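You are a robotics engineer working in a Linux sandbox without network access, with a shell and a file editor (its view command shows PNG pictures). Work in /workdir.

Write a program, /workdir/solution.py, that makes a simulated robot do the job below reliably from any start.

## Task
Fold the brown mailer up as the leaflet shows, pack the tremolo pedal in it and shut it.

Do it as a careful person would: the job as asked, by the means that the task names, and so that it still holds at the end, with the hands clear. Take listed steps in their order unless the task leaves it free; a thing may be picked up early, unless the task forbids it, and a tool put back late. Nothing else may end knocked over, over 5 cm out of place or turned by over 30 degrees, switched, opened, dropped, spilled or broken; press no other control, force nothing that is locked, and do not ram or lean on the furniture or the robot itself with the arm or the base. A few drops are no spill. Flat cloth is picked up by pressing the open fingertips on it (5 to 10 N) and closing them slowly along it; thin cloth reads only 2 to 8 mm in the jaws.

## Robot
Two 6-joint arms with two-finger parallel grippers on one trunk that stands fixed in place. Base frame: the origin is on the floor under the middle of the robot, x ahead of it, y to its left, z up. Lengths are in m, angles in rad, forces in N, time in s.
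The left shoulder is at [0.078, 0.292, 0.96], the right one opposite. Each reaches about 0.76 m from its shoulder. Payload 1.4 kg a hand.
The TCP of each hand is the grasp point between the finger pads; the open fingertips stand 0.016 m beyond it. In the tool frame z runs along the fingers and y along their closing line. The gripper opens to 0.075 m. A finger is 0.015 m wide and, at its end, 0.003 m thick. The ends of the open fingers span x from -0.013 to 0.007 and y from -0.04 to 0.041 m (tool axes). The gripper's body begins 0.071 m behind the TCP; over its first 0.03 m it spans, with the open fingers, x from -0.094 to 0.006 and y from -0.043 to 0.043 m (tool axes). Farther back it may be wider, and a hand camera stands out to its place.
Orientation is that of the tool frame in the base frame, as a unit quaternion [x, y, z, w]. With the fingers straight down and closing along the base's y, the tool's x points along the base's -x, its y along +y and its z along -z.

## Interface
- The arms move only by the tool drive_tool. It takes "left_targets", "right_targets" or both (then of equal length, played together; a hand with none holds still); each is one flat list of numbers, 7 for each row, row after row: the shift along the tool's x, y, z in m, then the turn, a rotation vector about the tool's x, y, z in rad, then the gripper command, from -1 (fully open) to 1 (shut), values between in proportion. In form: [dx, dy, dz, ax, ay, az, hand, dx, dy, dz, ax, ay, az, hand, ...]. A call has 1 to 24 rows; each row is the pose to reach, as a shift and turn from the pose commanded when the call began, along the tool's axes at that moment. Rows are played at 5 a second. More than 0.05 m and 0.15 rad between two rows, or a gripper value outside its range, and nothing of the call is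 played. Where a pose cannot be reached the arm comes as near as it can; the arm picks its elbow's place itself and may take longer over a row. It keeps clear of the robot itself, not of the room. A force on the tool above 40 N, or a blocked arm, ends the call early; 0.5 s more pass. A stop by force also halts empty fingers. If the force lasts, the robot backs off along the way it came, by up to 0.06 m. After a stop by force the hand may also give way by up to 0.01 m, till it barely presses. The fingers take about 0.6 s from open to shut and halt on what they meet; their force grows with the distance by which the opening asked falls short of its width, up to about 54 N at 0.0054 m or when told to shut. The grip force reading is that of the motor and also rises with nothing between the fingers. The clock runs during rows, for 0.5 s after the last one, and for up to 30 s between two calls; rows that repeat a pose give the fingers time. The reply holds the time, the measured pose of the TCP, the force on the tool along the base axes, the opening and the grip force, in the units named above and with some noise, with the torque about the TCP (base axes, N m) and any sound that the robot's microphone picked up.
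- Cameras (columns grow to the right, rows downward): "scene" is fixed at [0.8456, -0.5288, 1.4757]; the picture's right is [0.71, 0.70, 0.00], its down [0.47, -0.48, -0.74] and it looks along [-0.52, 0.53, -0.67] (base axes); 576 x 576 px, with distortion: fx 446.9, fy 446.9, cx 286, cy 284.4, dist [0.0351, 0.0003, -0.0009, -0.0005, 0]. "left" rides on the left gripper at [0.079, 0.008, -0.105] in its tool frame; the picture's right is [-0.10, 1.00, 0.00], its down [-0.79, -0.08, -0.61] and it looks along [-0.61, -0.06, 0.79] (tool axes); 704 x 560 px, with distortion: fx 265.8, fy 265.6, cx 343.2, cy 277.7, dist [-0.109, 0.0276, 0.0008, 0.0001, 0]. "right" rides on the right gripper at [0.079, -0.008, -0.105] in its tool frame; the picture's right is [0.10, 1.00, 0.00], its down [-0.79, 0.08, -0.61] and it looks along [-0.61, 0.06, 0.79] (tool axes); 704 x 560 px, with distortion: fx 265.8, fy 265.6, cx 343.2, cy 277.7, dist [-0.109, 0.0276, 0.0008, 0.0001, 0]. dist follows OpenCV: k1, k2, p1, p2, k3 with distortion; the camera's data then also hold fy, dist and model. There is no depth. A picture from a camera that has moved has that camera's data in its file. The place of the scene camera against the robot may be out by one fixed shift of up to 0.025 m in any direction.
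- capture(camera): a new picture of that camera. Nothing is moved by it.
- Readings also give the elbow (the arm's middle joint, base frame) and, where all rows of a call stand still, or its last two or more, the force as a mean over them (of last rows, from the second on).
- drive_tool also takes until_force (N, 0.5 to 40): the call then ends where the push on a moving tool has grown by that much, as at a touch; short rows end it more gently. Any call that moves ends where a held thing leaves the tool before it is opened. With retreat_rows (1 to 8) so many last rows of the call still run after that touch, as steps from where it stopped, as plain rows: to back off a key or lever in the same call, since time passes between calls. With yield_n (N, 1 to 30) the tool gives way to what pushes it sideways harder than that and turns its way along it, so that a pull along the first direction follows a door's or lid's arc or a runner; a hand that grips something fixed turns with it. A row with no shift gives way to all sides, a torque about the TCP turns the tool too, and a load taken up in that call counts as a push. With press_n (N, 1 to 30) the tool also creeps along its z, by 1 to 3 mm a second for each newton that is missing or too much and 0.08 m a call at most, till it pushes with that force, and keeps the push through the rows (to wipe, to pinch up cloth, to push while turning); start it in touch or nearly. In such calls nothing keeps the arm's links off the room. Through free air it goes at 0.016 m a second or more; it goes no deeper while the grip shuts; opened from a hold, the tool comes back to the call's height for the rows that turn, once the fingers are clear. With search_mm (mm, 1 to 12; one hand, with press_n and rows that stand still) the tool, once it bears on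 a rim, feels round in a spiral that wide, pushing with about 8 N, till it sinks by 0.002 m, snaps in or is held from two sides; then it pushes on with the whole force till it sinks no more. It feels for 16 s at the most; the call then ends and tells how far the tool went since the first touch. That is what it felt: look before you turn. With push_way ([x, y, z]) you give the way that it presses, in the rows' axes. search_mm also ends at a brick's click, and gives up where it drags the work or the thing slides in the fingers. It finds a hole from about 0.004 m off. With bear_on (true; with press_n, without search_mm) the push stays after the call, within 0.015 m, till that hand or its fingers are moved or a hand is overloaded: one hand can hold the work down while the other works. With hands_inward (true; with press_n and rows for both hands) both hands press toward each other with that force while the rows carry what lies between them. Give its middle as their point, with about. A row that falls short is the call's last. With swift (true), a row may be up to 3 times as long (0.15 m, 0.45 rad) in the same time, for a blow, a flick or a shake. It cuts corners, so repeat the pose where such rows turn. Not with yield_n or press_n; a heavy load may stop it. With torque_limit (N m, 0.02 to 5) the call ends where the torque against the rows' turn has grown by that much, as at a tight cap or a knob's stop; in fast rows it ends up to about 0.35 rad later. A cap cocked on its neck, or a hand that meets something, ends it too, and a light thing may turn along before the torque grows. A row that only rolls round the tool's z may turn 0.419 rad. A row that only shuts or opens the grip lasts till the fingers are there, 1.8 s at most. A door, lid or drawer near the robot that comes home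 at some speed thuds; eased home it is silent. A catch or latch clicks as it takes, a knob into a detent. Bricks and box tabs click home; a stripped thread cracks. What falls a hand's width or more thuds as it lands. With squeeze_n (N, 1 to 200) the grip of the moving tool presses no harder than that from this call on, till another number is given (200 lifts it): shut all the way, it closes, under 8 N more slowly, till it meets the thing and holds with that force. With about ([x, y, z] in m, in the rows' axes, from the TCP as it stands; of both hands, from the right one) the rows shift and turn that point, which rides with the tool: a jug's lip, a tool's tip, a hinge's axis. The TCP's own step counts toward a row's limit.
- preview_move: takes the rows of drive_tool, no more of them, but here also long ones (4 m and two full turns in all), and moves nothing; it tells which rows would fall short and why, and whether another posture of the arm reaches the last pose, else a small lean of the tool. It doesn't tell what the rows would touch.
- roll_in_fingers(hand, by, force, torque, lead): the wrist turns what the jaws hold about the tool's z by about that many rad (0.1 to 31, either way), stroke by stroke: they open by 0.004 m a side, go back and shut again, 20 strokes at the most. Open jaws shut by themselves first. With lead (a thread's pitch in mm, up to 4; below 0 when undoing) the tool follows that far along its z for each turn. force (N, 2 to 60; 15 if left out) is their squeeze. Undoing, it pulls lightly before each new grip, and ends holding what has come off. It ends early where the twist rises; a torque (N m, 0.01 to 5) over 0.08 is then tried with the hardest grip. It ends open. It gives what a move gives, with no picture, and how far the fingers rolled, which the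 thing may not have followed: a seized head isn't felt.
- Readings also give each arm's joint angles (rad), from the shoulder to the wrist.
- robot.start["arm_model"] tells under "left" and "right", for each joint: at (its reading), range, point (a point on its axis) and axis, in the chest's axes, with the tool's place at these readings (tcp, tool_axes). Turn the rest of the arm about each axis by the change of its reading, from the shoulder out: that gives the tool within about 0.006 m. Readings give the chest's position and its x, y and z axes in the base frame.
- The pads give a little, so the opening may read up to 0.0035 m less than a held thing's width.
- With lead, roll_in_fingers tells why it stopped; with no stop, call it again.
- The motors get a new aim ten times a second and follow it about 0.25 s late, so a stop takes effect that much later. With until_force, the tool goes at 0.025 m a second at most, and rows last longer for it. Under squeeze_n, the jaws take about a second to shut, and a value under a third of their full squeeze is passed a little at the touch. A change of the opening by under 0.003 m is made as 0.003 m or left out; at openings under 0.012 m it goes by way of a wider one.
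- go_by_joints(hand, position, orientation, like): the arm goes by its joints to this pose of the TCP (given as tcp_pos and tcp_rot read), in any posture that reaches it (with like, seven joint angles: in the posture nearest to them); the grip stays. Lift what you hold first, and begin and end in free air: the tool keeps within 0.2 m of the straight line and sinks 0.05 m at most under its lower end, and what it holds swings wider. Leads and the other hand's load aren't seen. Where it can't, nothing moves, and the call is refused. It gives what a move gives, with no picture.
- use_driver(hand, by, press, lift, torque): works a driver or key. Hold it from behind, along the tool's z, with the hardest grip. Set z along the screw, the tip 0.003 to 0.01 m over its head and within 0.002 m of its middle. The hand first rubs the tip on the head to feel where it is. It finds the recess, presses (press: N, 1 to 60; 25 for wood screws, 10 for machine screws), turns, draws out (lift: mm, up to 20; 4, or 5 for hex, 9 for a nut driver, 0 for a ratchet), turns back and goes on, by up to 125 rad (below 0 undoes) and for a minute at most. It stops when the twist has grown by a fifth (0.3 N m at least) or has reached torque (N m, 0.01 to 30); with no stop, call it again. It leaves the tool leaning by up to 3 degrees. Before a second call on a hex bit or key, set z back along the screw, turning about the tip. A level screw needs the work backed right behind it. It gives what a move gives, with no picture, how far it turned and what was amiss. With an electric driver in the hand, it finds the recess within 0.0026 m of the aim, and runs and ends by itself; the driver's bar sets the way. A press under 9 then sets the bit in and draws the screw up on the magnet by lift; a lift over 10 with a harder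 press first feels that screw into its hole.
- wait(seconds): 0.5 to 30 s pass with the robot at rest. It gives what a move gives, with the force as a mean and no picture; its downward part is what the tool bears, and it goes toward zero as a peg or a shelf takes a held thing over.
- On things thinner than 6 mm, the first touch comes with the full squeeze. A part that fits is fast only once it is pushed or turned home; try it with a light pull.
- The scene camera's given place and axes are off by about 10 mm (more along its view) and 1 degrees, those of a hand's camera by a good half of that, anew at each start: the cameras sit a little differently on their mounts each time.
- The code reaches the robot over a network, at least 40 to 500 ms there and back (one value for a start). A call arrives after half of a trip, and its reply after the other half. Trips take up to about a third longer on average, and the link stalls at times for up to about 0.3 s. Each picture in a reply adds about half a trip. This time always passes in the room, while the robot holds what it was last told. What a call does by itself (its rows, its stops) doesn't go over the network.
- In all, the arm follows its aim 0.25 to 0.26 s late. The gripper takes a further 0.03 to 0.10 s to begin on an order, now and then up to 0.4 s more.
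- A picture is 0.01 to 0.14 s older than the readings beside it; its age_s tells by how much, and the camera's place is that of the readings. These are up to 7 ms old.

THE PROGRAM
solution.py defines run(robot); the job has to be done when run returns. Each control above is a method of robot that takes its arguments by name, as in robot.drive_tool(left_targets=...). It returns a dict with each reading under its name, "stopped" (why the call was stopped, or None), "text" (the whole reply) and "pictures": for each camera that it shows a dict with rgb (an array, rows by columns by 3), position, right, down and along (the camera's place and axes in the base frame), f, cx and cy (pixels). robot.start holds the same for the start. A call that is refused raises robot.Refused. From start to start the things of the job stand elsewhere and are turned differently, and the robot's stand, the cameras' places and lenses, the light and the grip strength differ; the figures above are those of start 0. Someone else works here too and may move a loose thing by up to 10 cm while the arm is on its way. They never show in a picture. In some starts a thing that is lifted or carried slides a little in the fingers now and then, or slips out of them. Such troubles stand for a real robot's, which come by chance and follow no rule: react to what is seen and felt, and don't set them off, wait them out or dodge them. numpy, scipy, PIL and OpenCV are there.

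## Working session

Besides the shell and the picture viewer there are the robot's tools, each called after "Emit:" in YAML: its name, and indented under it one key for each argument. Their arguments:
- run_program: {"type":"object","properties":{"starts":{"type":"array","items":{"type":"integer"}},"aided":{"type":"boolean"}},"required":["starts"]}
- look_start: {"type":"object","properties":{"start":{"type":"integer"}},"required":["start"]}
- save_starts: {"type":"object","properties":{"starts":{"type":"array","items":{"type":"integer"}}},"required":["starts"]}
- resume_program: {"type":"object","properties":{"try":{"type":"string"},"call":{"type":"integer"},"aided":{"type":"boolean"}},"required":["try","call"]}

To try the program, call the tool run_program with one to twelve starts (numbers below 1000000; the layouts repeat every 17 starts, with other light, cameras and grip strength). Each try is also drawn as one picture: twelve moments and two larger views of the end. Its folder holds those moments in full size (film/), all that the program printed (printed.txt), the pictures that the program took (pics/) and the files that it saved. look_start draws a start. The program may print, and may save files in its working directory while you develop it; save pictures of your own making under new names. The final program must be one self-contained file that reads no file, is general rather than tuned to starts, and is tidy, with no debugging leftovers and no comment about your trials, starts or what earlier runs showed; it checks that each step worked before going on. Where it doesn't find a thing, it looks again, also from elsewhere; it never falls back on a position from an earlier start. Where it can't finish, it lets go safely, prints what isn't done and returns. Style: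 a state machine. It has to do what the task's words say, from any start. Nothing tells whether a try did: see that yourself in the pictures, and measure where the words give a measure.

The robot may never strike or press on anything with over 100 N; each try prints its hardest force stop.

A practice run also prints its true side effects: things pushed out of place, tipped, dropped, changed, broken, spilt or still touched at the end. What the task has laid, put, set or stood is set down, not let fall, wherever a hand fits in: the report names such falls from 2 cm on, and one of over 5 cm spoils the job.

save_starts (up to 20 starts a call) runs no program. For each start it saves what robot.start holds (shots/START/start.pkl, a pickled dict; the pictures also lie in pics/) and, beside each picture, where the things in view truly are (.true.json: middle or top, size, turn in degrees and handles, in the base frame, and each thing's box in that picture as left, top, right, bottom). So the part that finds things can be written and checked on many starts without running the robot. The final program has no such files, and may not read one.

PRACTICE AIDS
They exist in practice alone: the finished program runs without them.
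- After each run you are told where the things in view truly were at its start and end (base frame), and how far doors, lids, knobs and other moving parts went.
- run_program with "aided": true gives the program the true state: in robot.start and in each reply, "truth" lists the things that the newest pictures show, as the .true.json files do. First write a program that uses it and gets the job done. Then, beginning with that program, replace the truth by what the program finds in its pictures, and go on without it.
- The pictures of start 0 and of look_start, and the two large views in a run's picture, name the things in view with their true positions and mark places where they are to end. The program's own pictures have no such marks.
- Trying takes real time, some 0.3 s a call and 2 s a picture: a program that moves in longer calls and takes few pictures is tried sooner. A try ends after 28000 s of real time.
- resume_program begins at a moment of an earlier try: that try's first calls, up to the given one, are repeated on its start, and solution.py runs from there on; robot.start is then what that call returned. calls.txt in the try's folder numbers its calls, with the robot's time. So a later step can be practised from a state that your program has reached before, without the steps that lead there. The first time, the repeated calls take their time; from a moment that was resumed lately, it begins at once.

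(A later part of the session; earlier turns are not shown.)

View /workdir/runs/003_start6/film.png

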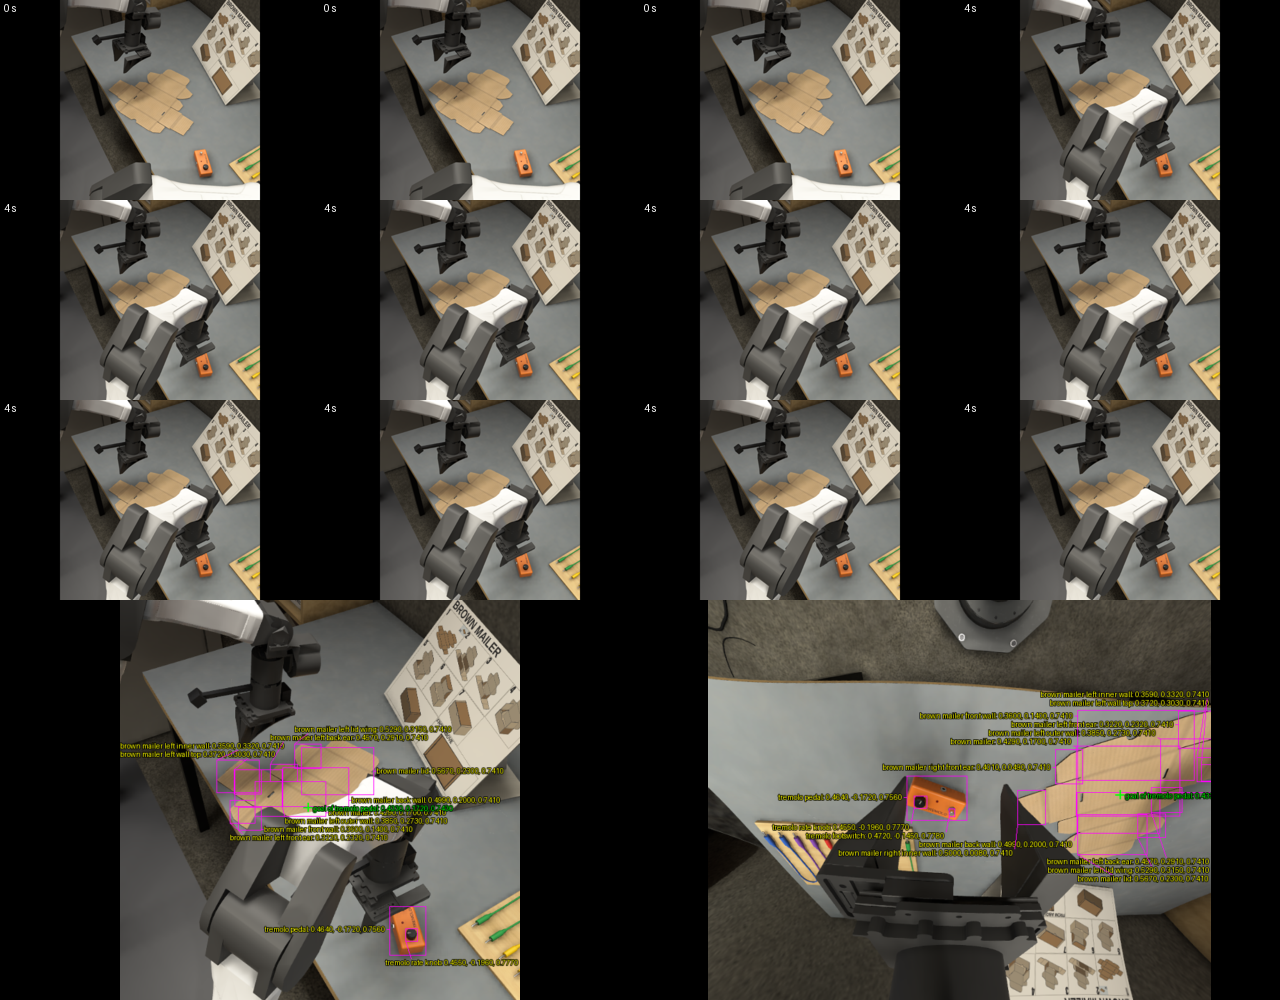

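```bash
mkdir -p /workdir/dev; cd /workdir/dev; cat > util.py <<'E'
import json,pickle,numpy as np,cv2
from PIL import Image
def load_pic(path):
    p=json.load(open(path[:-4]+'.json'))
    for k in ['position','right','down','along','dist']: p[k]=np.array(p[k],float)
    p['rgb']=np.array(Image.open(path).convert('RGB'))
    return p
def load_start(i):
    s=pickle.load(open(f'/workdir/shots/{i}/start.pkl','rb'))
    d={}
    for c in ['scene','left','right']:
        for t in json.load(open(f'/workdir/shots/{i}/pics/000_{c}.true.json'))['things']: d[t['name']]=t
    return s,d
def true_frame(d):
    m=d['brown mailer']; a=np.radians(m['yaw']+90)
    P=[];Q=[]
    T=np.eye(4); T[:3,:3]=[[np.cos(a),-np.sin(a),0],[np.sin(a),np.cos(a),0],[0,0,1]]; T[:3,3]=m['centre']; T[2,3]=0.74
    return T
def cam_T(p):
    R=np.stack([p['right'],p['down'],p['along']],1); u,_,vt=np.linalg.svd(R); T=np.eye(4); T[:3,:3]=u@vt; T[:3,3]=p['position']; return T
def proj(p,Tc,X):
    c=(np.asarray(X)-Tc[:3,3])@Tc[:3,:3]
    x=c[...,0]/c[...,2];y=c[...,1]/c[...,2];r2=x*x+y*y
    k1,k2,p1,p2,k3=p['dist']; g=1+r2*(k1+r2*(k2+r2*k3))
    return np.stack([p['f']*(x*g+2*p1*x*y+p2*(r2+2*x*x))+p['cx'],p['fy']*(y*g+p1*(r2+2*y*y)+2*p2*x*y)+p['cy']],-1)
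def rectify(p,Tc,res=0.0003,z=0.003):
    # Tc: camera in mailer frame
    u=np.arange(0.26,-0.12,-res); v=np.arange(0.22,-0.22,-res)
    U,V=np.meshgrid(u,v,indexing='ij')
    px=proj(p,Tc,np.stack([U,V,U*0+z],-1)).astype(np.float32)
    return cv2.remap(p['rgb'],px[...,0],px[...,1],cv2.INTER_CUBIC)
E
python3 - <<'E'
from util import *
s,d=load_start(2); p=s['pictures']['scene']
Tc=np.linalg.inv(true_frame(d))@cam_T(p)
Image.fromarray(rectify(p,Tc)).save('../tmp/a.png')
E
```

```text
(no output)
```

View /workdir/tmp/a.png

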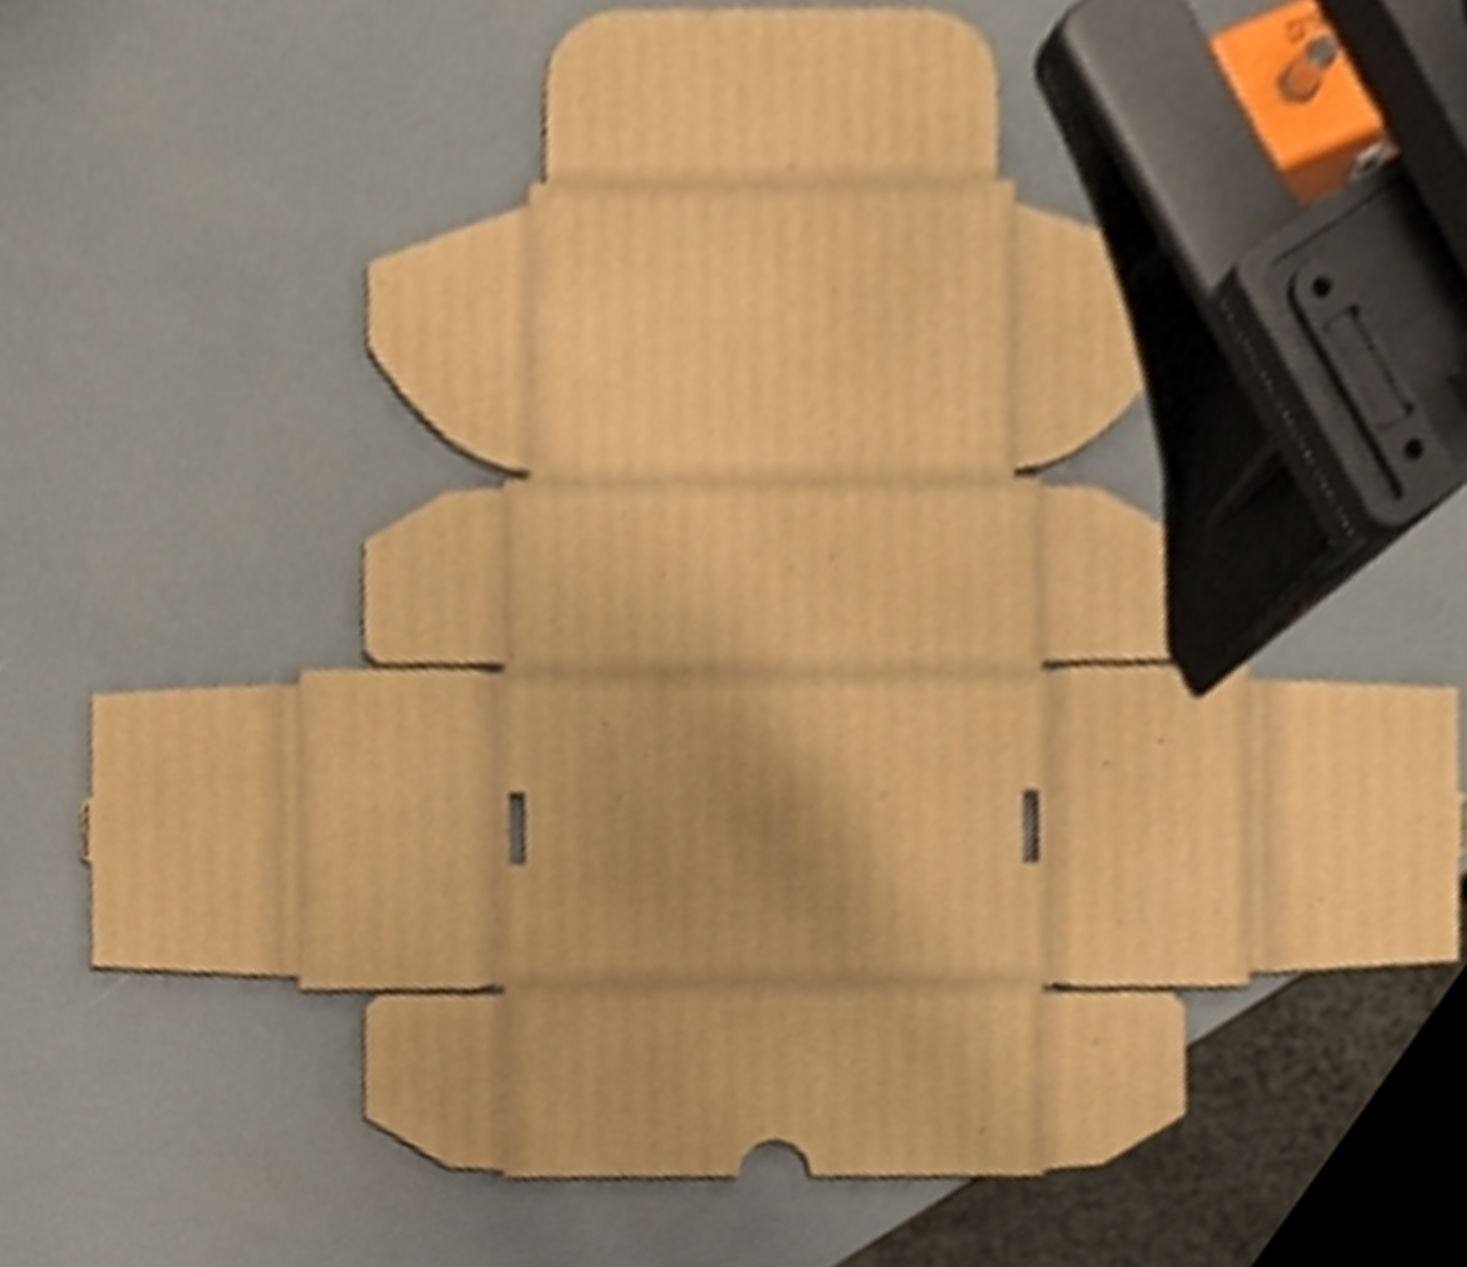

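```bash
cd /workdir/dev; cat > lib0.py <<'E'
import numpy as np, pickle
from scipy.spatial.transform import Rotation as Rot
def pose(p,R):
    T=np.eye(4); T[:3,:3]=R; T[:3,3]=p; return T
def inv(T):
    return pose(-T[:3,:3].T@T[:3,3],T[:3,:3].T)
def rotv(v): return Rot.from_rotvec(v).as_matrix()
def logR(R): return Rot.from_matrix(R).as_rotvec()
def Rz(a): return rotv([0,0,np.radians(a)])
def Ry(a): return rotv([0,np.radians(a),0])
def Rx(a): return rotv([np.radians(a),0,0])
DOWN=np.diag([-1.,1,-1])
def read_pose(r,h): return pose(r[h+'_tcp_pos'],Rot.from_quat(r[h+'_tcp_rot']).as_matrix())
class Kin:
    def __init__(s,m,chest=(0,0,0.96)):
        k=[0,1,3,4,5,6]
        s.at=np.array(m['at'])[k]; s.rng=np.array(m['range'])[k]
        s.pt=np.array(m['point'])[k]+chest; s.ax=np.array(m['axis'])[k]; s.ax/=np.linalg.norm(s.ax,axis=1)[:,None]
        R=np.array(m['tool_axes']).T; u,_,vt=np.linalg.svd(R)
        s.T0=pose(np.array(m['tcp'])+chest,u@vt)
    def fk(s,q,full=False):
        T=np.eye(4); P=[];A=[]
        for i in range(6):
            P.append(T[:3,:3]@s.pt[i]+T[:3,3]); A.append(T[:3,:3]@s.ax[i])
            R=rotv(s.ax[i]*(q[i]-s.at[i])); T=T@pose(s.pt[i]-R@s.pt[i],R)
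        T=T@s.T0
        return (T,np.array(P),np.array(A)) if full else T
    def jac(s,q):
        T,P,A=s.fk(q,True); return T,np.vstack([np.cross(A,T[:3,3]-P).T,A.T])
    def ik(s,Tg,q=None,clip=True):
        q=np.array(s.at if q is None else q,float)
        for _ in range(60):
            T,J=s.jac(q); e=np.r_[Tg[:3,3]-T[:3,3],logR(Tg[:3,:3]@T[:3,:3].T)]
            if np.abs(e).max()<1e-5: break
            w=np.array([1,1,1,.2,.2,.2]); Jw=J*w[:,None]
            d=np.linalg.solve(Jw.T@Jw+1e-5*np.eye(6),Jw.T@(e*w)); d*=min(1,0.4/np.abs(d).max())
            q=q+d
            if clip: q=np.clip(q,s.rng[:,0],s.rng[:,1])
        return q,np.linalg.norm(e[:3]),np.linalg.norm(e[3:])
def joints(r,h): return np.array(r[h+'_joint angles'])[[0,1,3,4,5,6]]
class Bot:
    def __init__(s,robot):
        s.robot=robot; s.r=robot.start
        s.cmd={h:read_pose(s.r,h) for h in ('left','right')}
        s.grip={h:-1. for h in s.cmd}
    def jump(s,h,T):
        s.r=s.robot.go_by_joints(hand=h,position=list(map(float,T[:3,3])),orientation=list(map(float,Rot.from_matrix(T[:3,:3]).as_quat())))
        s.cmd[h]=T.copy(); return s.r
    def rows(s,tr,**kw):
        n=max(len(v) for v in tr.values())
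        for a in range(0,n,24):
            args={}
            for h,v in tr.items():
                v=(list(v)+[v[-1]]*(n-len(v)))[a:a+24]; fl=[]
                for T,g in v:
                    D=inv(s.cmd[h])@T; fl+=list(D[:3,3])+list(logR(D[:3,:3]))+[g]
                args[h+'_targets']=[float(x) for x in fl]; s.cmd[h]=v[-1][0].copy(); s.grip[h]=v[-1][1]
            s.r=s.robot.drive_tool(**args,**kw)
            if s.r['stopped']:
                print('STOP',s.r['stopped'])
                for h in tr: s.cmd[h]=read_pose(s.r,h)
                break
        return s.r
    def line(s,A,B,step=0.03,ang=0.12):
        w=logR(A[:3,:3].T@B[:3,:3]); d=B[:3,3]-A[:3,3]
        n=max(1,int(np.ceil(max(np.linalg.norm(d)/step,np.linalg.norm(w)/ang))))
        return [pose(A[:3,3]+d*k/n,A[:3,:3]@rotv(w*k/n)) for k in range(1,n+1)]
    def move(s,h,T,g=None,step=0.03,ang=0.12,**kw):
        g=s.grip[h] if g is None else g
        return s.rows({h:[(X,g) for X in s.line(s.cmd[h],T,step,ang)]},**kw)
E
cat > ../solution.py <<'E'
import sys; sys.path.insert(0,'/workdir/dev')
from lib0 import *
def run(robot):
    b=Bot(robot); rng=np.random.default_rng(0)
    tr={t['name']:t for t in robot.start['truth']}; m=tr['brown mailer']; c=np.array(m['centre'])
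    log=[]
    kin={h:Kin(robot.start['arm_model'][h]) for h in b.cmd}
    for h,sg in (('left',1),('right',-1)):
        o='right' if h=='left' else 'left'
        b.jump(o,pose([0.3,-sg*0.42,1.0],DOWN))
        n=0
        while n<14:
            p=c+[rng.uniform(-.06,.1),rng.uniform(-.1,.1),rng.uniform(.05,.13)]
            R=Rz(-sg*rng.uniform(-50,100))@Ry(rng.uniform(-30,15))@Rx(rng.uniform(-25,25))@DOWN
            T=pose(p,R); q,e1,e2=kin[h].ik(T,joints(b.r,h))
            if e1>1e-3 or e2>1e-2: continue
            n+=1
            r=b.move(h,T,g=[-1,1,0,1][n%4])
            pic=robot.capture(camera=h)['pictures'][h]
            log.append((h,T,{k:v for k,v in r.items() if k!='pictures'},pic))
            print(h,np.round((read_pose(r,h)[:3,3]-p)*1000,1),np.round(np.degrees(logR(read_pose(r,h)[:3,:3]@R.T)),2),np.round((kin[h].fk(joints(r,h))[:3,3]-r[h+'_tcp_pos'])*1000,1),r[h+'_wrist_force'])
    pickle.dump((robot.start,log),open('log.pkl','wb'))
E
```

```text
(no output)
```

Emit:
run_program:
  starts: [6,15,8]
  aided: true

```text
start 6: the program ran to its end; ended at 73 s after 58 calls; force stops 0; side effects: none; picture: runs/004_start6/film.png
truly, at the start (base frame, m): brown mailer middle [0.429, 0.17, 0.741], turned -67.0 degrees; tremolo pedal middle [0.464, -0.172, 0.756], turned 69.0 degrees; brown mailer inside top [0.433, 0.172, 0.743], turned -67.0 degrees; brown mailer left outer wall middle [0.385, 0.273, 0.741], turned to -0.0 degrees (shut 90.0, open 0.0); brown mailer left front ear middle [0.322, 0.232, 0.741], turned to -0.0 degrees (shut 90.0, open 0.0); brown mailer left wall top middle [0.372, 0.303, 0.741], turned to -0.0 degrees (shut 90.0, open 0.0); brown mailer left inner wall middle [0.359, 0.332, 0.741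], turned to -0.0 degrees (shut 90.0, open 0.0); brown mailer left back ear middle [0.457, 0.291, 0.741], turned to 0.0 degrees (shut 90.0, open 0.0); brown mailer front wall middle [0.36, 0.14, 0.741], turned to 0.0 degrees (shut 90.0, open 0.0); brown mailer back wall middle [0.499, 0.2, 0.741], turned to -0.0 degrees (shut 90.0, open 0.0); brown mailer left lid wing middle [0.529, 0.315, 0.741], turned to 0.0 degrees (shut 90.0, open 0.0); brown mailer right front ear middle [0.401, 0.049, 0.741], turned to -0.0 degrees (shut 90.0, open 0.0); brown mailer lid middle [0.567, 0.23, 0.741], turned to -0.0 degrees (shut 90.0, open 0.0); brown mailer right outer wall middle [0.474, 0.067, 0.741], turned to -0.0 degrees (shut 90.0, open 0.0); brown mailer right back ear middle [0.537, 0.108, 0.741], turned to 0.0 degrees (shut 90.0, open 0.0); brown mailer right wall top middle [0.487, 0.037, 0.741], turned to -0.0 degrees (shut 90.0, open 0.0)
truly, at the end (base frame, m): brown mailer middle [0.429, 0.17, 0.741], turned -67.0 degrees; tremolo pedal middle [0.464, -0.172, 0.756], turned 69.0 degrees; brown mailer inside top [0.433, 0.172, 0.743], turned -67.0 degrees; brown mailer right front ear middle [0.401, 0.049, 0.741], turned to -0.0 degrees (shut 90.0, open 0.0); brown mailer front wall middle [0.36, 0.14, 0.741], turned to 0.0 degrees (shut 90.0, open 0.0); brown mailer right outer wall middle [0.474, 0.067, 0.741], turned to -0.0 degrees (shut 90.0, open 0.0); brown mailer right wall top middle [0.487, 0.037, 0.741], turned to -0.0 degrees (shut 90.0, open 0.0); brown mailer right inner wall middle [0.5, 0.008, 0.741], turned to -0.0 degrees (shut 90.0, open 0.0); tremolo footswitch middle [0.472, -0.145, 0.778], slid to -0.0 (shut 0.0, open 0.003); brown mailer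 right back ear middle [0.537, 0.108, 0.741], turned to 0.0 degrees (shut 90.0, open 0.0); tremolo rate knob middle [0.455, -0.196, 0.777], turned to 140.0 degrees (shut 0.0, open 270.0); brown mailer left front ear middle [0.322, 0.232, 0.741], turned to -0.0 degrees (shut 90.0, open 0.0); brown mailer back wall middle [0.499, 0.2, 0.741], turned to -0.0 degrees (shut 90.0, open 0.0); brown mailer left inner wall middle [0.359, 0.332, 0.741], turned to -0.0 degrees (shut 90.0, open 0.0); brown mailer left wall top middle [0.372, 0.303, 0.741], turned to -0.0 degrees (shut 90.0, open 0.0); brown mailer left outer wall middle [0.385, 0.273, 0.741], turned to -0.0 degrees (shut 90.0, open 0.0)
truly, parts that move: brown mailer left outer wall turns from 90 (shut) to 0 (open) degrees: -0 at the start, -0 to -0 on the way, -0 at the end; brown mailer left front ear turns from 90 (shut) to 0 (open) degrees: -0 at the start, -0 to -0 on the way, -0 at the end; brown mailer left wall top turns from 90 (shut) to 0 (open) degrees: -0 at the start, -0 to -0 on the way, -0 at the end; brown mailer left inner wall turns from 90 (shut) to 0 (open) degrees: -0 at the start, -0 to -0 on the way, -0 at the end; brown mailer left back ear turns from 90 (shut) to 0 (open) degrees: 0 at the start, 0 to 0 on the way, 0 at the end; brown mailer front wall turns from 90 (shut) to 0 (open) degrees: 0 at the start, 0 to 0 on the way, 0 at the end; brown mailer back wall turns from 90 (shut) to 0 (open) degrees: -0 at the start, -0 to -0 on the way, -0 at the end; brown mailer left lid wing turns from 90 (shut) to 0 (open) degrees: 0 at the start, 0 to 0 on the way, 0 at the end
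left [1.5 1.4 1.2] [-0.22 -0.26 -0.33] [-0.   0.3 -0.2] [-0.2, 0.6, 0.8]
left [ 0.9  1.1 -0.8] [0.16 0.17 0.61] [-0.3 -0.  -0. ] [-1.7, 0.3, -0.3]
left [2.2 0.4 0.7] [ 0.08 -0.57 -0.05] [0.2 0.4 0. ] [-2.8, 0.8, 0.4]
left [ 1.3  0.6 -1.6] [-0.24  0.32 -0.06] [ 0.2 -0.3  0.1] [0.6, 0.3, -1.0]
left [-0.1  1.6  0.9] [0.37 0.08 0.63] [-0.6 -0.3 -0.5] [1.2, 0.0, 0.9]
left [-0.8  1.9 -1.9] [ 0.28 -0.25 -0.4 ] [ 0.4 -0.3 -0. ] [1.3, -0.5, -0.2]
left [ 0.6 -0.7 -0.3] [ 0.07 -0.4   0.59] [ 0.3 -0.4  0.4] [0.0, 0.0, 0.7]
left [-1.   1.2 -1.5] [-0.11  0.25 -0.11] [ 0.3  0.3 -0. ] [0.7, -1.0, -0.6]
left [ 0.2 -0.6  0.4] [-0.25 -0.12 -0.16] [0.  0.4 0.1] [-1.8, 0.6, 0.8]
left [-0.8  0.2 -0.8] [-0.3   0.25  0.31] [-0.1  0.1 -0.1] [2.1, -1.2, -0.2]
left [2.9 0.1 0.3] [-0.19 -0.75  0.45] [0.  0.1 0.2] [-2.8, 0.1, -0.5]
left [ 1.1  0.2 -0.3] [0.22 0.07 0.54] [-0.3 -0.3 -0.4] [1.3, 0.0, -1.0]
left [-0.4 -0.3 -0.1] [-0.23 -0.02 -0.29] [-0.1  0.6  0.4] [-1.7, 1.4, 0.8]
left [ 0.6  0.1 -0.6] [0.15 0.08 0.33] [0.4 0.2 0.2] [1.6, 0.5, -0.3]
right [-1.  -0.5  0.7] [ 0.16 -0.22 -0.23] [-0.2 -0.2 -0.2] [-0.7, -0.2, -0.4]
right [-0.7 -1.4 -2.9] [-0.66  0.03 -0.03] [-0.2 -0.2 -0.5] [-0.3, -0.5, -1.2]
right [-0.3  2.2  2.2] [ 0.23 -0.01 -0.23] [ 0.1 -0.3 -0.7] [-2.0, -2.2, -0.8]
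right [-0.2  1.   0.8] [ 0.36  0.22 -0.08] [-0.1 -0.   0.4] [-1.6, -2.8, -0.2]
right [-1.  -2.4 -1.5] [-0.58  0.09 -0.13] [-0.4  0.1 -0.9] [-0.1, -0.3, -0.7]
right [-2.2 -0.1 -1.5] [ 0.12  0.49 -0.37] [ 0.1 -0.2 -0.1] [1.8, -0.1, -0.6]
right [-0.2 -1.1 -2.5] [-0.55 -0.26  0.1 ] [-0.3  0.  -0.3] [1.9, 1.9, -1.0]
right [-0.   1.3  0.8] [0.15 0.01 0.03] [ 0.1 -0.3 -0.9] [-2.7, -2.2, 0.4]
right [-1.1 -1.2 -0.4] [-0.11  0.06 -0.33] [ 0.3 -0.5 -0.3] [0.8, 1.1, -0.3]
right [ 0.1 -0.2 -1.8] [0.03 0.22 0.34] [ 0.2 -0.3  0.2] [1.2, 1.3, -0.9]
right [-1.7 -3.1 -0.9] [-0.82  0.15 -0.27] [-0.7 -0.  -0.8] [0.3, -0.4, 0.3]
right [-116.6   17.8   -5.3] [-17.87 -16.59  66.5 ] [-0.  -0.3 -0.4] [-0.2, -1.2, 0.6]
right [-175.4  -87.1  -48.2] [-17.93 -15.7   65.9 ] [-0.1  0.1 -0.4] [1.6, 2.2, -0.7]
right [-73.7 -63.6 -13.4] [-17.32 -16.12  66.63] [-0.1 -0.1 -0.2] [-1.8, -1.9, -0.2]

start 15: the program ran to its end; ended at 81 s after 58 calls; force stops 0; side effects: none; picture: runs/004_start15/film.png
truly, at the start (base frame, m): brown mailer middle [0.38, 0.055, 0.741], turned -80.0 degrees; tremolo pedal middle [0.605, -0.161, 0.756], turned 73.0 degrees; brown mailer inside top [0.384, 0.055, 0.743], turned -80.0 degrees; brown mailer left front ear middle [0.29, 0.141, 0.741], turned to -0.0 degrees (shut 90.0, open 0.0); brown mailer left outer wall middle [0.361, 0.166, 0.741], turned to -0.0 degrees (shut 90.0, open 0.0); brown mailer front wall middle [0.306, 0.042, 0.741], turned to 0.0 degrees (shut 90.0, open 0.0); brown mailer right front ear middle [0.324, -0.056, 0.741], turned to -0.0 degrees (shut 90.0, open 0.0); brown mailer left wall top middle [0.355, 0.198, 0.741], turned to -0.0 degrees (shut 90.0, open 0.0); brown mailer right inner wall middle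 [0.41, -0.119, 0.741], turned to -0.0 degrees (shut 90.0, open 0.0); brown mailer right wall top middle [0.404, -0.088, 0.741], turned to -0.0 degrees (shut 90.0, open 0.0); brown mailer right outer wall middle [0.399, -0.056, 0.741], turned to -0.0 degrees (shut 90.0, open 0.0); brown mailer left inner wall middle [0.35, 0.229, 0.741], turned to -0.0 degrees (shut 90.0, open 0.0); brown mailer left back ear middle [0.436, 0.166, 0.741], turned to 0.0 degrees (shut 90.0, open 0.0); brown mailer back wall middle [0.454, 0.068, 0.741], turned to -0.0 degrees (shut 90.0, open 0.0); brown mailer right back ear middle [0.469, -0.031, 0.741], turned to 0.0 degrees (shut 90.0, open 0.0); brown mailer left lid wing middle [0.511, 0.172, 0.741], turned to 0.0 degrees (shut 90.0, open 0.0)
truly, at the end (base frame, m): brown mailer middle [0.38, 0.055, 0.741], turned -80.0 degrees; tremolo pedal middle [0.605, -0.161, 0.756], turned 73.0 degrees; brown mailer inside top [0.384, 0.055, 0.743], turned -80.0 degrees; brown mailer right outer wall middle [0.399, -0.056, 0.741], turned to -0.0 degrees (shut 90.0, open 0.0); brown mailer right back ear middle [0.469, -0.031, 0.741], turned to 0.0 degrees (shut 90.0, open 0.0); brown mailer right wall top middle [0.404, -0.088, 0.741], turned to -0.0 degrees (shut 90.0, open 0.0); brown mailer right front ear middle [0.324, -0.056, 0.741], turned to -0.0 degrees (shut 90.0, open 0.0); brown mailer right inner wall middle [0.41, -0.119, 0.741], turned to -0.0 degrees (shut 90.0, open 0.0); brown mailer back wall middle [0.454, 0.068, 0.741], turned to -0.0 degrees (shut 90.0, open 0.0); brown mailer front wall middle [0.306, 0.042, 0.741], turned to 0.0 degrees (shut 90.0, open 0.0); brown mailer right lid wing middle [0.542, -0.011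, 0.741], turned to 0.0 degrees (shut 90.0, open 0.0); brown mailer lid middle [0.527, 0.08, 0.741], turned to -0.0 degrees (shut 90.0, open 0.0); brown mailer left back ear middle [0.436, 0.166, 0.741], turned to 0.0 degrees (shut 90.0, open 0.0); brown mailer left outer wall middle [0.361, 0.166, 0.741], turned to -0.0 degrees (shut 90.0, open 0.0); brown mailer left front ear middle [0.29, 0.141, 0.741], turned to -0.0 degrees (shut 90.0, open 0.0); tremolo footswitch middle [0.611, -0.134, 0.778], slid to -0.0 (shut 0.0, open 0.003)
truly, parts that move: brown mailer left front ear turns from 90 (shut) to 0 (open) degrees: -0 at the start, -0 to -0 on the way, -0 at the end; brown mailer left outer wall turns from 90 (shut) to 0 (open) degrees: -0 at the start, -0 to -0 on the way, -0 at the end; brown mailer front wall turns from 90 (shut) to 0 (open) degrees: 0 at the start, 0 to 0 on the way, 0 at the end; brown mailer right front ear turns from 90 (shut) to 0 (open) degrees: -0 at the start, -0 to -0 on the way, -0 at the end; brown mailer left wall top turns from 90 (shut) to 0 (open) degrees: -0 at the start, -0 to -0 on the way, -0 at the end; brown mailer right inner wall turns from 90 (shut) to 0 (open) degrees: -0 at the start, -0 to -0 on the way, -0 at the end; brown mailer right wall top turns from 90 (shut) to 0 (open) degrees: -0 at the start, -0 to -0 on the way, -0 at the end; brown mailer right outer wall turns from 90 (shut) to 0 (open) degrees: -0 at the start, -0 to -0 on the way, -0 at the end
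left [-1.9 -1.2  1.1] [-0.2   0.1  -0.31] [ 0.  -0.4 -0. ] [0.7, -0.1, 0.4]
left [-0.2  0.5 -1.3] [ 0.24 -0.08  0.45] [-0.1 -0.   0. ] [0.9, -1.5, 0.0]
left [0.1 0.2 2. ] [ 0.24 -0.29 -0.34] [-0.6 -0.3 -0.6] [0.5, -0.4, -0.5]
left [-1.3 -2.3  0.2] [-0.24  0.18 -0.39] [-0.4 -0.2 -0.3] [1.5, -0.5, 0.4]
left [-0.5 -0.6  1.2] [0.21 0.03 0.39] [ 0.2  0.1 -0.4] [-1.4, 0.8, 0.4]
left [-0.1  0.6 -0.7] [ 0.27 -0.12 -0.31] [-0.1 -0.3 -0.1] [1.2, 0.0, -1.2]
left [0.7 0.7 1.6] [-0.07 -0.18  0.49] [-0.5 -0.1 -0. ] [-1.8, 1.0, 0.8]
left [-0.3 -0.8  1.8] [-0.25  0.17 -0.13] [-0.5 -0.3 -0. ] [-1.2, 1.7, -0.2]
left [ 1.9  0.5 -1. ] [-0.01 -0.14 -0.3 ] [ 0.1  0.1 -0. ] [-0.7, 0.7, -0.3]
left [ 0.  -0.6 -0.9] [0.04 0.27 0.58] [-0.6 -0.1 -0.1] [0.6, -0.8, 0.2]
left [ 1.6 -0.  -0.1] [-0.06 -0.68  0.58] [-0.2 -0.1 -0.1] [-1.6, 2.3, -0.2]
left [-0.1 -0.1 -0.6] [ 0.3  -0.01  0.56] [-0.2 -0.3  0.2] [-0.8, -0.7, 0.7]
left [ 0.8 -1.1  0. ] [-0.24 -0.04 -0.21] [ 0.2 -0.2  0.4] [-1.0, 1.3, 0.2]
left [0.7 2.  0.7] [ 0.42 -0.14  0.23] [-0.7  0.1 -0.5] [0.9, -1.1, -0.3]
right [-0.7  2.1  0.1] [ 0.64 -0.03  0.07] [0.2 0.1 0.4] [-2.1, -2.0, -1.0]
right [ 0.9  0.6 -0.6] [ 0.11 -0.71  0.11] [-0.3 -0.2 -0.4] [-2.5, -2.0, -0.2]
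right [ 0.7 -2.5 -2. ] [-0.32  0.22 -0.27] [-0.2 -0.1 -0.4] [0.5, 0.2, 0.6]
right [-0.3  0.9 -0.7] [0.21 0.09 0.45] [-0.2  0.1  0.1] [3.0, 1.8, -0.6]
right [ 0.8 -0.8  1.6] [-0.27 -0.03 -0.43] [ 0.4 -0.   1. ] [-1.7, -1.2, -0.5]
right [-1.5 -0.9 -2.5] [-0.45  0.25 -0.03] [-0.1  0.4 -0.2] [-1.0, -1.1, -1.3]
right [0.4 0.6 1.2] [ 0.34 -0.08  0.43] [ 0.  -0.1  0.1] [-1.5, -1.9, -0.8]
right [-1.  -0.9 -1.7] [-0.54  0.3  -0.47] [ 0.5 -0.1  0. ] [1.4, 1.1, -1.2]
right [-0.3  1.1  0.8] [ 0.46 -0.33  0.25] [ 0.3 -0.   0.4] [-2.5, -2.1, -0.6]
right [ 1.  -1.  -1.2] [-0.25  0.17 -0.39] [ 0.2 -0.3 -0.3] [1.3, 0.9, -0.1]
right [1.5 0.8 1.2] [ 0.48 -0.17  0.14] [-0.3 -0.1 -0.3] [0.0, 0.6, -0.5]
right [ 1.3 -0.4  1.8] [-0.02 -0.83  0.29] [-0.3  0.3  0.2] [-2.8, -1.7, -0.5]
right [ 1.3 -0.7  1.2] [ 0.12 -0.47 -0.38] [ 0.2 -0.3 -0.2] [-1.6, -1.8, -0.6]
right [0.3 1.6 0.8] [ 0.41 -0.23  0.48] [ 0.5 -0.1  0.7] [-1.4, -1.3, -0.7]

start 8: the program ran to its end; ended at 76 s after 58 calls; force stops 0; side effects: none; picture: runs/004_start8/film.png
truly, at the start (base frame, m): brown mailer middle [0.331, 0.025, 0.741], turned -62.0 degrees; tremolo pedal middle [0.61, -0.123, 0.756], turned 150.0 degrees; brown mailer inside top [0.335, 0.027, 0.743], turned -62.0 degrees; brown mailer left front ear middle [0.219, 0.078, 0.741], turned to -0.0 degrees (shut 90.0, open 0.0); brown mailer left outer wall middle [0.278, 0.124, 0.741], turned to -0.0 degrees (shut 90.0, open 0.0); brown mailer left wall top middle [0.262, 0.152, 0.741], turned to -0.0 degrees (shut 90.0, open 0.0); brown mailer front wall middle [0.265, -0.011, 0.741], turned to 0.0 degrees (shut 90.0, open 0.0); brown mailer left inner wall middle [0.247, 0.18, 0.741], turned to -0.0 degrees (shut 90.0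, open 0.0); brown mailer left back ear middle [0.349, 0.148, 0.741], turned to 0.0 degrees (shut 90.0, open 0.0); brown mailer back wall middle [0.398, 0.061, 0.741], turned to -0.0 degrees (shut 90.0, open 0.0); brown mailer right front ear middle [0.314, -0.098, 0.741], turned to -0.0 degrees (shut 90.0, open 0.0); brown mailer left lid wing middle [0.418, 0.178, 0.741], turned to 0.0 degrees (shut 90.0, open 0.0); brown mailer right outer wall middle [0.385, -0.074, 0.741], turned to -0.0 degrees (shut 90.0, open 0.0); brown mailer lid middle [0.463, 0.096, 0.741], turned to -0.0 degrees (shut 90.0, open 0.0); brown mailer right back ear middle [0.444, -0.028, 0.741], turned to 0.0 degrees (shut 90.0, open 0.0); brown mailer right wall top middle [0.4, -0.102, 0.741], turned to -0.0 degrees (shut 90.0, open 0.0)
truly, at the end (base frame, m): brown mailer middle [0.331, 0.025, 0.741], turned -62.0 degrees; tremolo pedal middle [0.61, -0.123, 0.756], turned 150.0 degrees; brown mailer inside top [0.335, 0.027, 0.743], turned -62.0 degrees; brown mailer front wall middle [0.265, -0.011, 0.741], turned to 0.0 degrees (shut 90.0, open 0.0); brown mailer right front ear middle [0.314, -0.098, 0.741], turned to -0.0 degrees (shut 90.0, open 0.0); brown mailer right outer wall middle [0.385, -0.074, 0.741], turned to -0.0 degrees (shut 90.0, open 0.0); brown mailer back wall middle [0.398, 0.061, 0.741], turned to -0.0 degrees (shut 90.0, open 0.0); brown mailer left front ear middle [0.219, 0.078, 0.741], turned to -0.0 degrees (shut 90.0, open 0.0); brown mailer left outer wall middle [0.278, 0.124, 0.741], turned to -0.0 degrees (shut 90.0, open 0.0); brown mailer right wall top middle [0.4, -0.102, 0.741], turned to -0.0 degrees (shut 90.0, open 0.0); brown mailer right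 back ear middle [0.444, -0.028, 0.741], turned to 0.0 degrees (shut 90.0, open 0.0); brown mailer left back ear middle [0.349, 0.148, 0.741], turned to 0.0 degrees (shut 90.0, open 0.0); brown mailer left wall top middle [0.262, 0.152, 0.741], turned to -0.0 degrees (shut 90.0, open 0.0); brown mailer right inner wall middle [0.415, -0.13, 0.741], turned to -0.0 degrees (shut 90.0, open 0.0); brown mailer lid middle [0.463, 0.096, 0.741], turned to -0.0 degrees (shut 90.0, open 0.0); brown mailer left inner wall middle [0.247, 0.18, 0.741], turned to -0.0 degrees (shut 90.0, open 0.0)
truly, parts that move: brown mailer left front ear turns from 90 (shut) to 0 (open) degrees: -0 at the start, -0 to -0 on the way, -0 at the end; brown mailer left outer wall turns from 90 (shut) to 0 (open) degrees: -0 at the start, -0 to -0 on the way, -0 at the end; brown mailer left wall top turns from 90 (shut) to 0 (open) degrees: -0 at the start, -0 to -0 on the way, -0 at the end; brown mailer front wall turns from 90 (shut) to 0 (open) degrees: 0 at the start, 0 to 0 on the way, 0 at the end; brown mailer left inner wall turns from 90 (shut) to 0 (open) degrees: -0 at the start, -0 to -0 on the way, -0 at the end; brown mailer left back ear turns from 90 (shut) to 0 (open) degrees: 0 at the start, 0 to 0 on the way, 0 at the end; brown mailer back wall turns from 90 (shut) to 0 (open) degrees: -0 at the start, -0 to -0 on the way, -0 at the end; brown mailer right front ear turns from 90 (shut) to 0 (open) degrees: -0 at the start, -0 to -0 on the way, -0 at the end
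left [-1.9  0.7  1.5] [-0.    0.28 -0.28] [-0.2 -0.1 -0.1] [0.1, -0.7, -0.2]
left [-0.3  0.4 -1. ] [0.41 0.08 0.47] [ 0.4 -0.3  0.6] [1.1, -1.6, 0.1]
left [0.4 0.2 2.3] [ 0.03 -0.42 -0.22] [ 0.3  0.3 -0.2] [-0.2, -0.3, 0.2]
left [-0.7  0.1 -0.1] [-0.24  0.17 -0.51] [0.6 0.  0.1] [1.3, -0.9, -0.3]
left [-0.7  0.4  1.2] [0.05 0.02 0.38] [ 0.4 -0.1  0.7] [-1.1, 0.8, 0.4]
left [ 0.1  0.1 -0.3] [ 0.14 -0.02 -0.32] [ 0.  -0.  -0.2] [0.9, -1.2, -0.4]
left [0.3 0.4 1.3] [-0.21 -0.33  0.63] [ 0.2 -0.4 -0.3] [-2.7, 2.0, 0.1]
left [ 0.6 -0.6  1.7] [-0.39 -0.14 -0.66] [-0.4 -0.8  0.4] [-1.0, 1.1, 0.3]
left [ 0.9  0.5 -1.2] [ 0.06 -0.37 -0.24] [-0.3 -0.2 -0.2] [-0.9, 0.4, 0.5]
left [-0.8  0.1 -1. ] [-0.09  0.09  0.41] [-0.2 -0.4 -0.1] [2.0, -1.6, -1.6]
left [ 0.5 -1.   0.1] [-0.25 -0.51  0.47] [0.4 0.3 0.4] [-0.5, 0.0, -0.6]
left [-0.3  0.2 -1.4] [0.25 0.16 0.19] [ 0.1 -0.2  0.5] [0.0, -0.6, -0.3]
left [-0.7 -0.1  1.2] [-0.34 -0.15 -0.08] [0.1 0.2 0. ] [-1.5, 0.9, 0.9]
left [ 1.4 -0.1 -0.5] [ 0.33 -0.08  0.23] [ 0.2 -0.   0.1] [1.9, -1.5, 0.1]
right [1.6 0.1 0.7] [ 0.1  -0.56  0.25] [ 0.4 -0.   0.1] [-2.0, -2.7, 0.1]
right [-2.   0.2 -0.4] [-0.06  0.4   0.52] [ 0.2 -0.4  0.2] [0.3, 2.4, -0.6]
right [0.7 0.2 0.6] [-0.11 -0.46  0.11] [ 0.1 -0.1 -0.4] [-1.6, -1.2, -0.2]
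right [7.2 6.2 2.9] [ 1.31 -2.37 -0.24] [0.1 0.  0.5] [-1.4, -1.3, 1.1]
right [ 1.1 -0.8 -1.1] [-0.41  0.02 -0.26] [-0.4  0.2  0.1] [-0.5, -2.1, -0.3]
right [-1.7 -0.8 -1.7] [-0.16  0.31  0.32] [-0.1  0.1 -0.1] [0.8, 0.3, -0.6]
right [-0.3  1.   0.4] [0.26 0.21 0.48] [-0.1  0.1  0.3] [-2.3, -1.7, 0.0]
right [ 0.9 -1.7  2.3] [-0.02  0.1  -0.49] [ 0.3  0.1 -0.2] [-0.9, -1.6, 0.7]
right [-1.1 -0.9 -2. ] [-0.33  0.2  -0.26] [-0.1 -0.  -0.6] [0.2, -0.2, -1.1]
right [0.3 1.3 1.1] [0.38 0.2  0.2 ] [ 0.2 -0.1  0.2] [-0.3, -1.1, 0.0]
right [ 0.9 -0.4 -1.4] [-0.46 -0.09  0.17] [0.2 0.4 0.4] [-0.2, -1.5, 0.3]
right [-0.1  0.  -0.7] [-0.38  0.21 -0.43] [-0.   0.1  0.2] [1.3, 1.2, 0.0]
right [-0.2 -0.4  0.8] [ 0.15 -0.1   0.37] [0.  0.2 0.4] [-1.3, -1.7, 0.2]
right [-0.2 -1.9 -1.8] [-0.49 -0.09 -0.47] [-0.3  0.5  0.4] [0.7, 2.3, 0.0]
```

```bash
cd /workdir/dev; cat > model.py <<'E'
import numpy as np
HALF=np.array([(246,0),(246,48),(244.6,55.5),(240.4,62),(234.2,66),(227,67.5),(194,67.5),(194,72.5),(187.2,72.5),(169.2,121.3),(145,121.3),(130,112),(117.6,100),(110,87),(107,72.5),(104.5,72.5),(104.5,80),(102,80),(101.3,98),(86.3,123),(53,123),(50,120),(50,80),(47.7,80),(47.7,141.8),(43.5,141.8),(41,204.7),(9,204.7),(9,207),(-9,207),(-9,204.7),(-41,204.7),(-43.5,141.8),(-47.7,141.8),(-47.7,80),(-50,80),(-50,120),(-53,123),(-86.3,123),(-101.3,98),(-102,80),(-104.5,80),(-104.5,10.5),(-100.5,9.7),(-97.1,7.4),(-94.8,4),(-94,0)])/1000
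OUT=np.vstack([HALF,HALF[-2:0:-1]*[1,-1]])
def samples(poly,step=0.004):
    P=[];N=[]
    for a,b in zip(poly,np.roll(poly,-1,0)):
        L=np.linalg.norm(b-a)
        if L<0.004: continue
        n=max(1,int(L/step)); t=(np.arange(n)+.5)/n
        P.append(a+t[:,None]*(b-a)); d=(b-a)/L; N.append(np.tile([d[1],-d[0]],(n,1)))
    return np.vstack(P),np.vstack(N)
E
cat > fit0.py <<'E'
from util import *
from lib0 import *
from model import *
from scipy.ndimage import map_coordinates
P2,N2=samples(OUT)
keep=~((np.abs(np.abs(P2[:,0])-0.049)<0.003)&(np.abs(P2[:,1])<0.124)&(np.abs(P2[:,1])>0.075))&~((np.abs(P2[:,0]-0.106)<0.006)&(np.abs(P2[:,1])<0.09))
P2,N2=P2[keep],N2[keep]
P3=np.c_[P2,np.full(len(P2),0.0027)]; N3=np.c_[N2,np.zeros(len(P2))]
def chroma(rgb):
    f=cv2.GaussianBlur(rgb.astype(np.float32),(0,0),0.8)
    return (f[...,0]-f[...,2])/(f.sum(2)/3+10), f.mean(2)
def fit(p,Tc,ranges=(30,20,12,8,5,3,3,3)):
    C,L=chroma(p['rgb']); H,W=C.shape
    dark=cv2.dilate((L<45).astype(np.uint8),np.ones((5,5),np.uint8))
    Cs=np.clip(C,0.1,0.45)
    for rg in ranges:
        a=proj(p,Tc,P3); t=proj(p,Tc,P3+np.c_[-N3[:,1],N3[:,0],N3[:,2]]*0.001)-a; o=proj(p,Tc,P3+N3*0.001)-a
        n=np.c_[t[:,1],-t[:,0]]; n/=np.linalg.norm(n,axis=1)[:,None]; n*=np.sign((n*o).sum(1))[:,None]
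        s=np.arange(-rg-2,rg+2.01,0.5); q=a[:,None]+s[None,:,None]*n[:,None]
        v=map_coordinates(Cs,[q[...,1],q[...,0]],order=1,mode='nearest'); dk=map_coordinates(dark,[q[...,1],q[...,0]],order=0,cval=1)
        g=(v[:,:-4]-v[:,4:])*(dk[:,2:-2]==0); sc=g*(1-0.3*(s[2:-2]/rg)**2)
        k=np.clip(sc.argmax(1),1,g.shape[1]-2); i=np.arange(len(k)); gm=g[i,k]
        den=g[i,k-1]-2*gm+g[i,k+1]; d=s[2:-2][k]+np.clip(0.25*(g[i,k-1]-g[i,k+1])/np.where(den<-1e-6,den,-1),-.3,.3)
        zc=((P3-Tc[:3,3])@Tc[:3,:3]); ok=(gm>0.06)&(zc[:,2]>0.03)&(np.linalg.norm(zc[:,:2],axis=1)<1.7*zc[:,2])
        tgt=a+d[:,None]*n
        for it in range(6):
            def res(x):
                T=Tc@pose(x[:3],rotv(x[3:])); return ((proj(p,T,P3[ok])-tgt[ok])*n[ok]).sum(1)
            r=res(np.zeros(6)); J=np.stack([(res(np.eye(6)[j]*1e-5)-r)/1e-5 for j in range(6)],1)
            w=1/(1+(r/(0.25*rg))**2)
            x=-np.linalg.solve(J.T@(J*w[:,None])+np.diag([1e4]*3+[1e2]*3)*rg**2/10,J.T@(w*r)); Tc=Tc@pose(x[:3],rotv(x[3:]))
    return Tc,ok.sum(),np.median(np.abs(r)),ok,r
if __name__=='__main__':
  out={}
  for run in ['004_start6','004_start15','004_start8']:
    st,log=pickle.load(open(f'../runs/{run}/log.pkl','rb'))
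    Tm=true_frame({t['name']:t for t in st['truth']})
    ims=[];out[run]=[]
    for h,T,r,p in log:
        Tc0=inv(Tm)@cam_T(p); Tc,n,e,ok,res=fit(p,Tc0)
        mount=inv(read_pose(r,h))@cam_T(p)
        Tt=Tm@Tc@inv(mount); Tr=read_pose(r,h)
        if run=='004_start15': print(h,n,round(e,2),np.round((Tt[:3,3]-Tr[:3,3])*1000,1),np.round(np.degrees(logR(Tt[:3,:3]@Tr[:3,:3].T)),1),np.round(mount[:3,3]*1000,1))
        out[run].append((h,T,r,Tm@Tc,mount,n,e))
        im=p['rgb'].copy()
        for x,y in proj(p,Tc,P3[ok]): cv2.circle(im,(int(round(x)),int(round(y))),1,(255,0,0),-1)
        ims.append(im)
        if np.linalg.norm(T[:3,3]-Tr[:3,3])>0.006: print([l for l in r['text'].split('\n') if 'short' in l or 'note' in l], [k for k in r if not k.startswith(('left_','right_'))])
    if run=='004_start15': Image.fromarray(np.vstack([np.hstack(ims[i:i+2]) for i in (0,16)])).save('../tmp/a.png')
  pickle.dump(out,open('../tmp/fits.pkl','wb'))
E
python3 fit0.py
```

```text
["right hand out of reach, approached as far as the arm can: row 1 (row 1: the arm can't take that pose from this posture; short by 0.006 m and 0.052 rad)"] ['stopped', 'text', 'time', 'right hand out of reach, approached as far as the arm can', "right joints allow a turn about the tool's z of", 'chest position', 'chest axes', 'truth']
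[] ['stopped', 'text', 'time', "right joints allow a turn about the tool's z of", 'chest position', 'chest axes', 'truth']
[] ['stopped', 'text', 'time', "right joints allow a turn about the tool's z of", 'chest position', 'chest axes', 'truth']
left 245 0.3 [4.8 4.  0.3] [-0.1  2.3  1.7] [  78.5    7.1 -103.6]
left 206 0.3 [-2.6  7.6 -4.2] [0.3 2.1 1.2] [  79.4    8.1 -104.1]
left 161 0.18 [-2.5  3.8 -0.5] [0.2 1.9 1.3] [  79.     7.9 -104.3]
left 280 0.23 [-0.6  1.1  0.5] [-0.5  2.2  1. ] [  78.8    7.9 -104. ]
left 162 0.2 [-2.6  6.3 -3.3] [0.2 2.  1.2] [  79.4    8.5 -104. ]
left 249 0.27 [2.1 0.8 2.4] [-0.5  2.4  0.9] [  78.6    7.7 -104.3]
left 138 0.22 [0.3 5.1 1.2] [0.5 2.2 1.3] [  79.2    8.3 -104.4]
left 193 0.28 [ 0.4  5.1 -3.8] [0.4 2.1 1.2] [  79.4    8.4 -103.9]
left 168 0.18 [ 2.9  1.4 -0.6] [-0.3  1.4  1.5] [  79.     7.7 -104.6]
left 224 0.27 [ 0.5  3.2 -2.8] [-0.5  1.6  1.7] [  79.2    7.5 -103.9]
left 190 0.34 [-0.5  3.9 -2.7] [0.1 2.  1.7] [  79.     8.3 -104.6]
left 245 0.22 [-4.4  3.7 -3.5] [-0.2  2.   0.6] [  79.6    8.3 -103.9]
left 210 0.33 [-2.6  6.8 -5.6] [-0.5  1.7  1.3] [  79.1    7.8 -104.2]
left 272 0.35 [-3.3  1.5  0.6] [-0.3  1.6  1.3] [  79.5    8.4 -103.5]
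right 251 0.24 [ 13.8  11.2 -20.8] [-2.7  1.3  4.4] [  79.5   -8.4 -104.9]
right 150 0.21 [ 12.8   5.5 -22.4] [-0.9  1.   4.8] [  79.1   -8.6 -104.4]
right 214 0.26 [  5.4  16.6 -18.9] [-1.5 -0.2  4.4] [  79.9   -7.7 -104.7]
right 166 0.23 [ 12.8  -4.3 -22.7] [-1.1  1.7  5. ] [  79.    -8.4 -104.3]
right 172 0.22 [ 16.1  12.  -19.6] [-2.6 -0.4  4.2] [  79.5   -8.6 -104.9]
right 150 0.15 [ -4.   15.3 -24.1] [-2.4 -0.   4.4] [  80.1   -7.8 -105.1]
right 181 0.23 [ 10.9  14.8 -21.4] [-2.4 -0.1  4.2] [  79.7   -8.1 -104.9]
right 261 0.19 [  8.7  21.2 -16.5] [-2.1 -0.7  3.9] [  80.3   -9.1 -105. ]
right 225 0.23 [ 18.8   0.5 -21.7] [-2.   0.5  4.5] [  78.9   -7.8 -104.9]
right 212 0.25 [  8.7  16.2 -19.8] [-2.5 -0.1  4.1] [  80.2   -8.  -104.9]
right 283 0.26 [ 12.2   8.6 -21.6] [-2.2  1.9  4.4] [  80.    -8.2 -104.3]
right 210 0.25 [  8.9  14.6 -20. ] [-1.  -0.1  4.4] [  79.    -8.4 -104.6]
right 123 0.16 [ -7.6  16.2 -16.8] [ 0.6 -0.2  4.4] [  80.    -7.9 -104.6]
right 157 0.19 [ 14.8  -1.5 -22. ] [-0.8  1.4  5. ] [  78.8   -8.5 -104.6]
[] ['stopped', 'text', 'time', "right joints allow a turn about the tool's z of", 'chest position', 'chest axes', 'truth']
```

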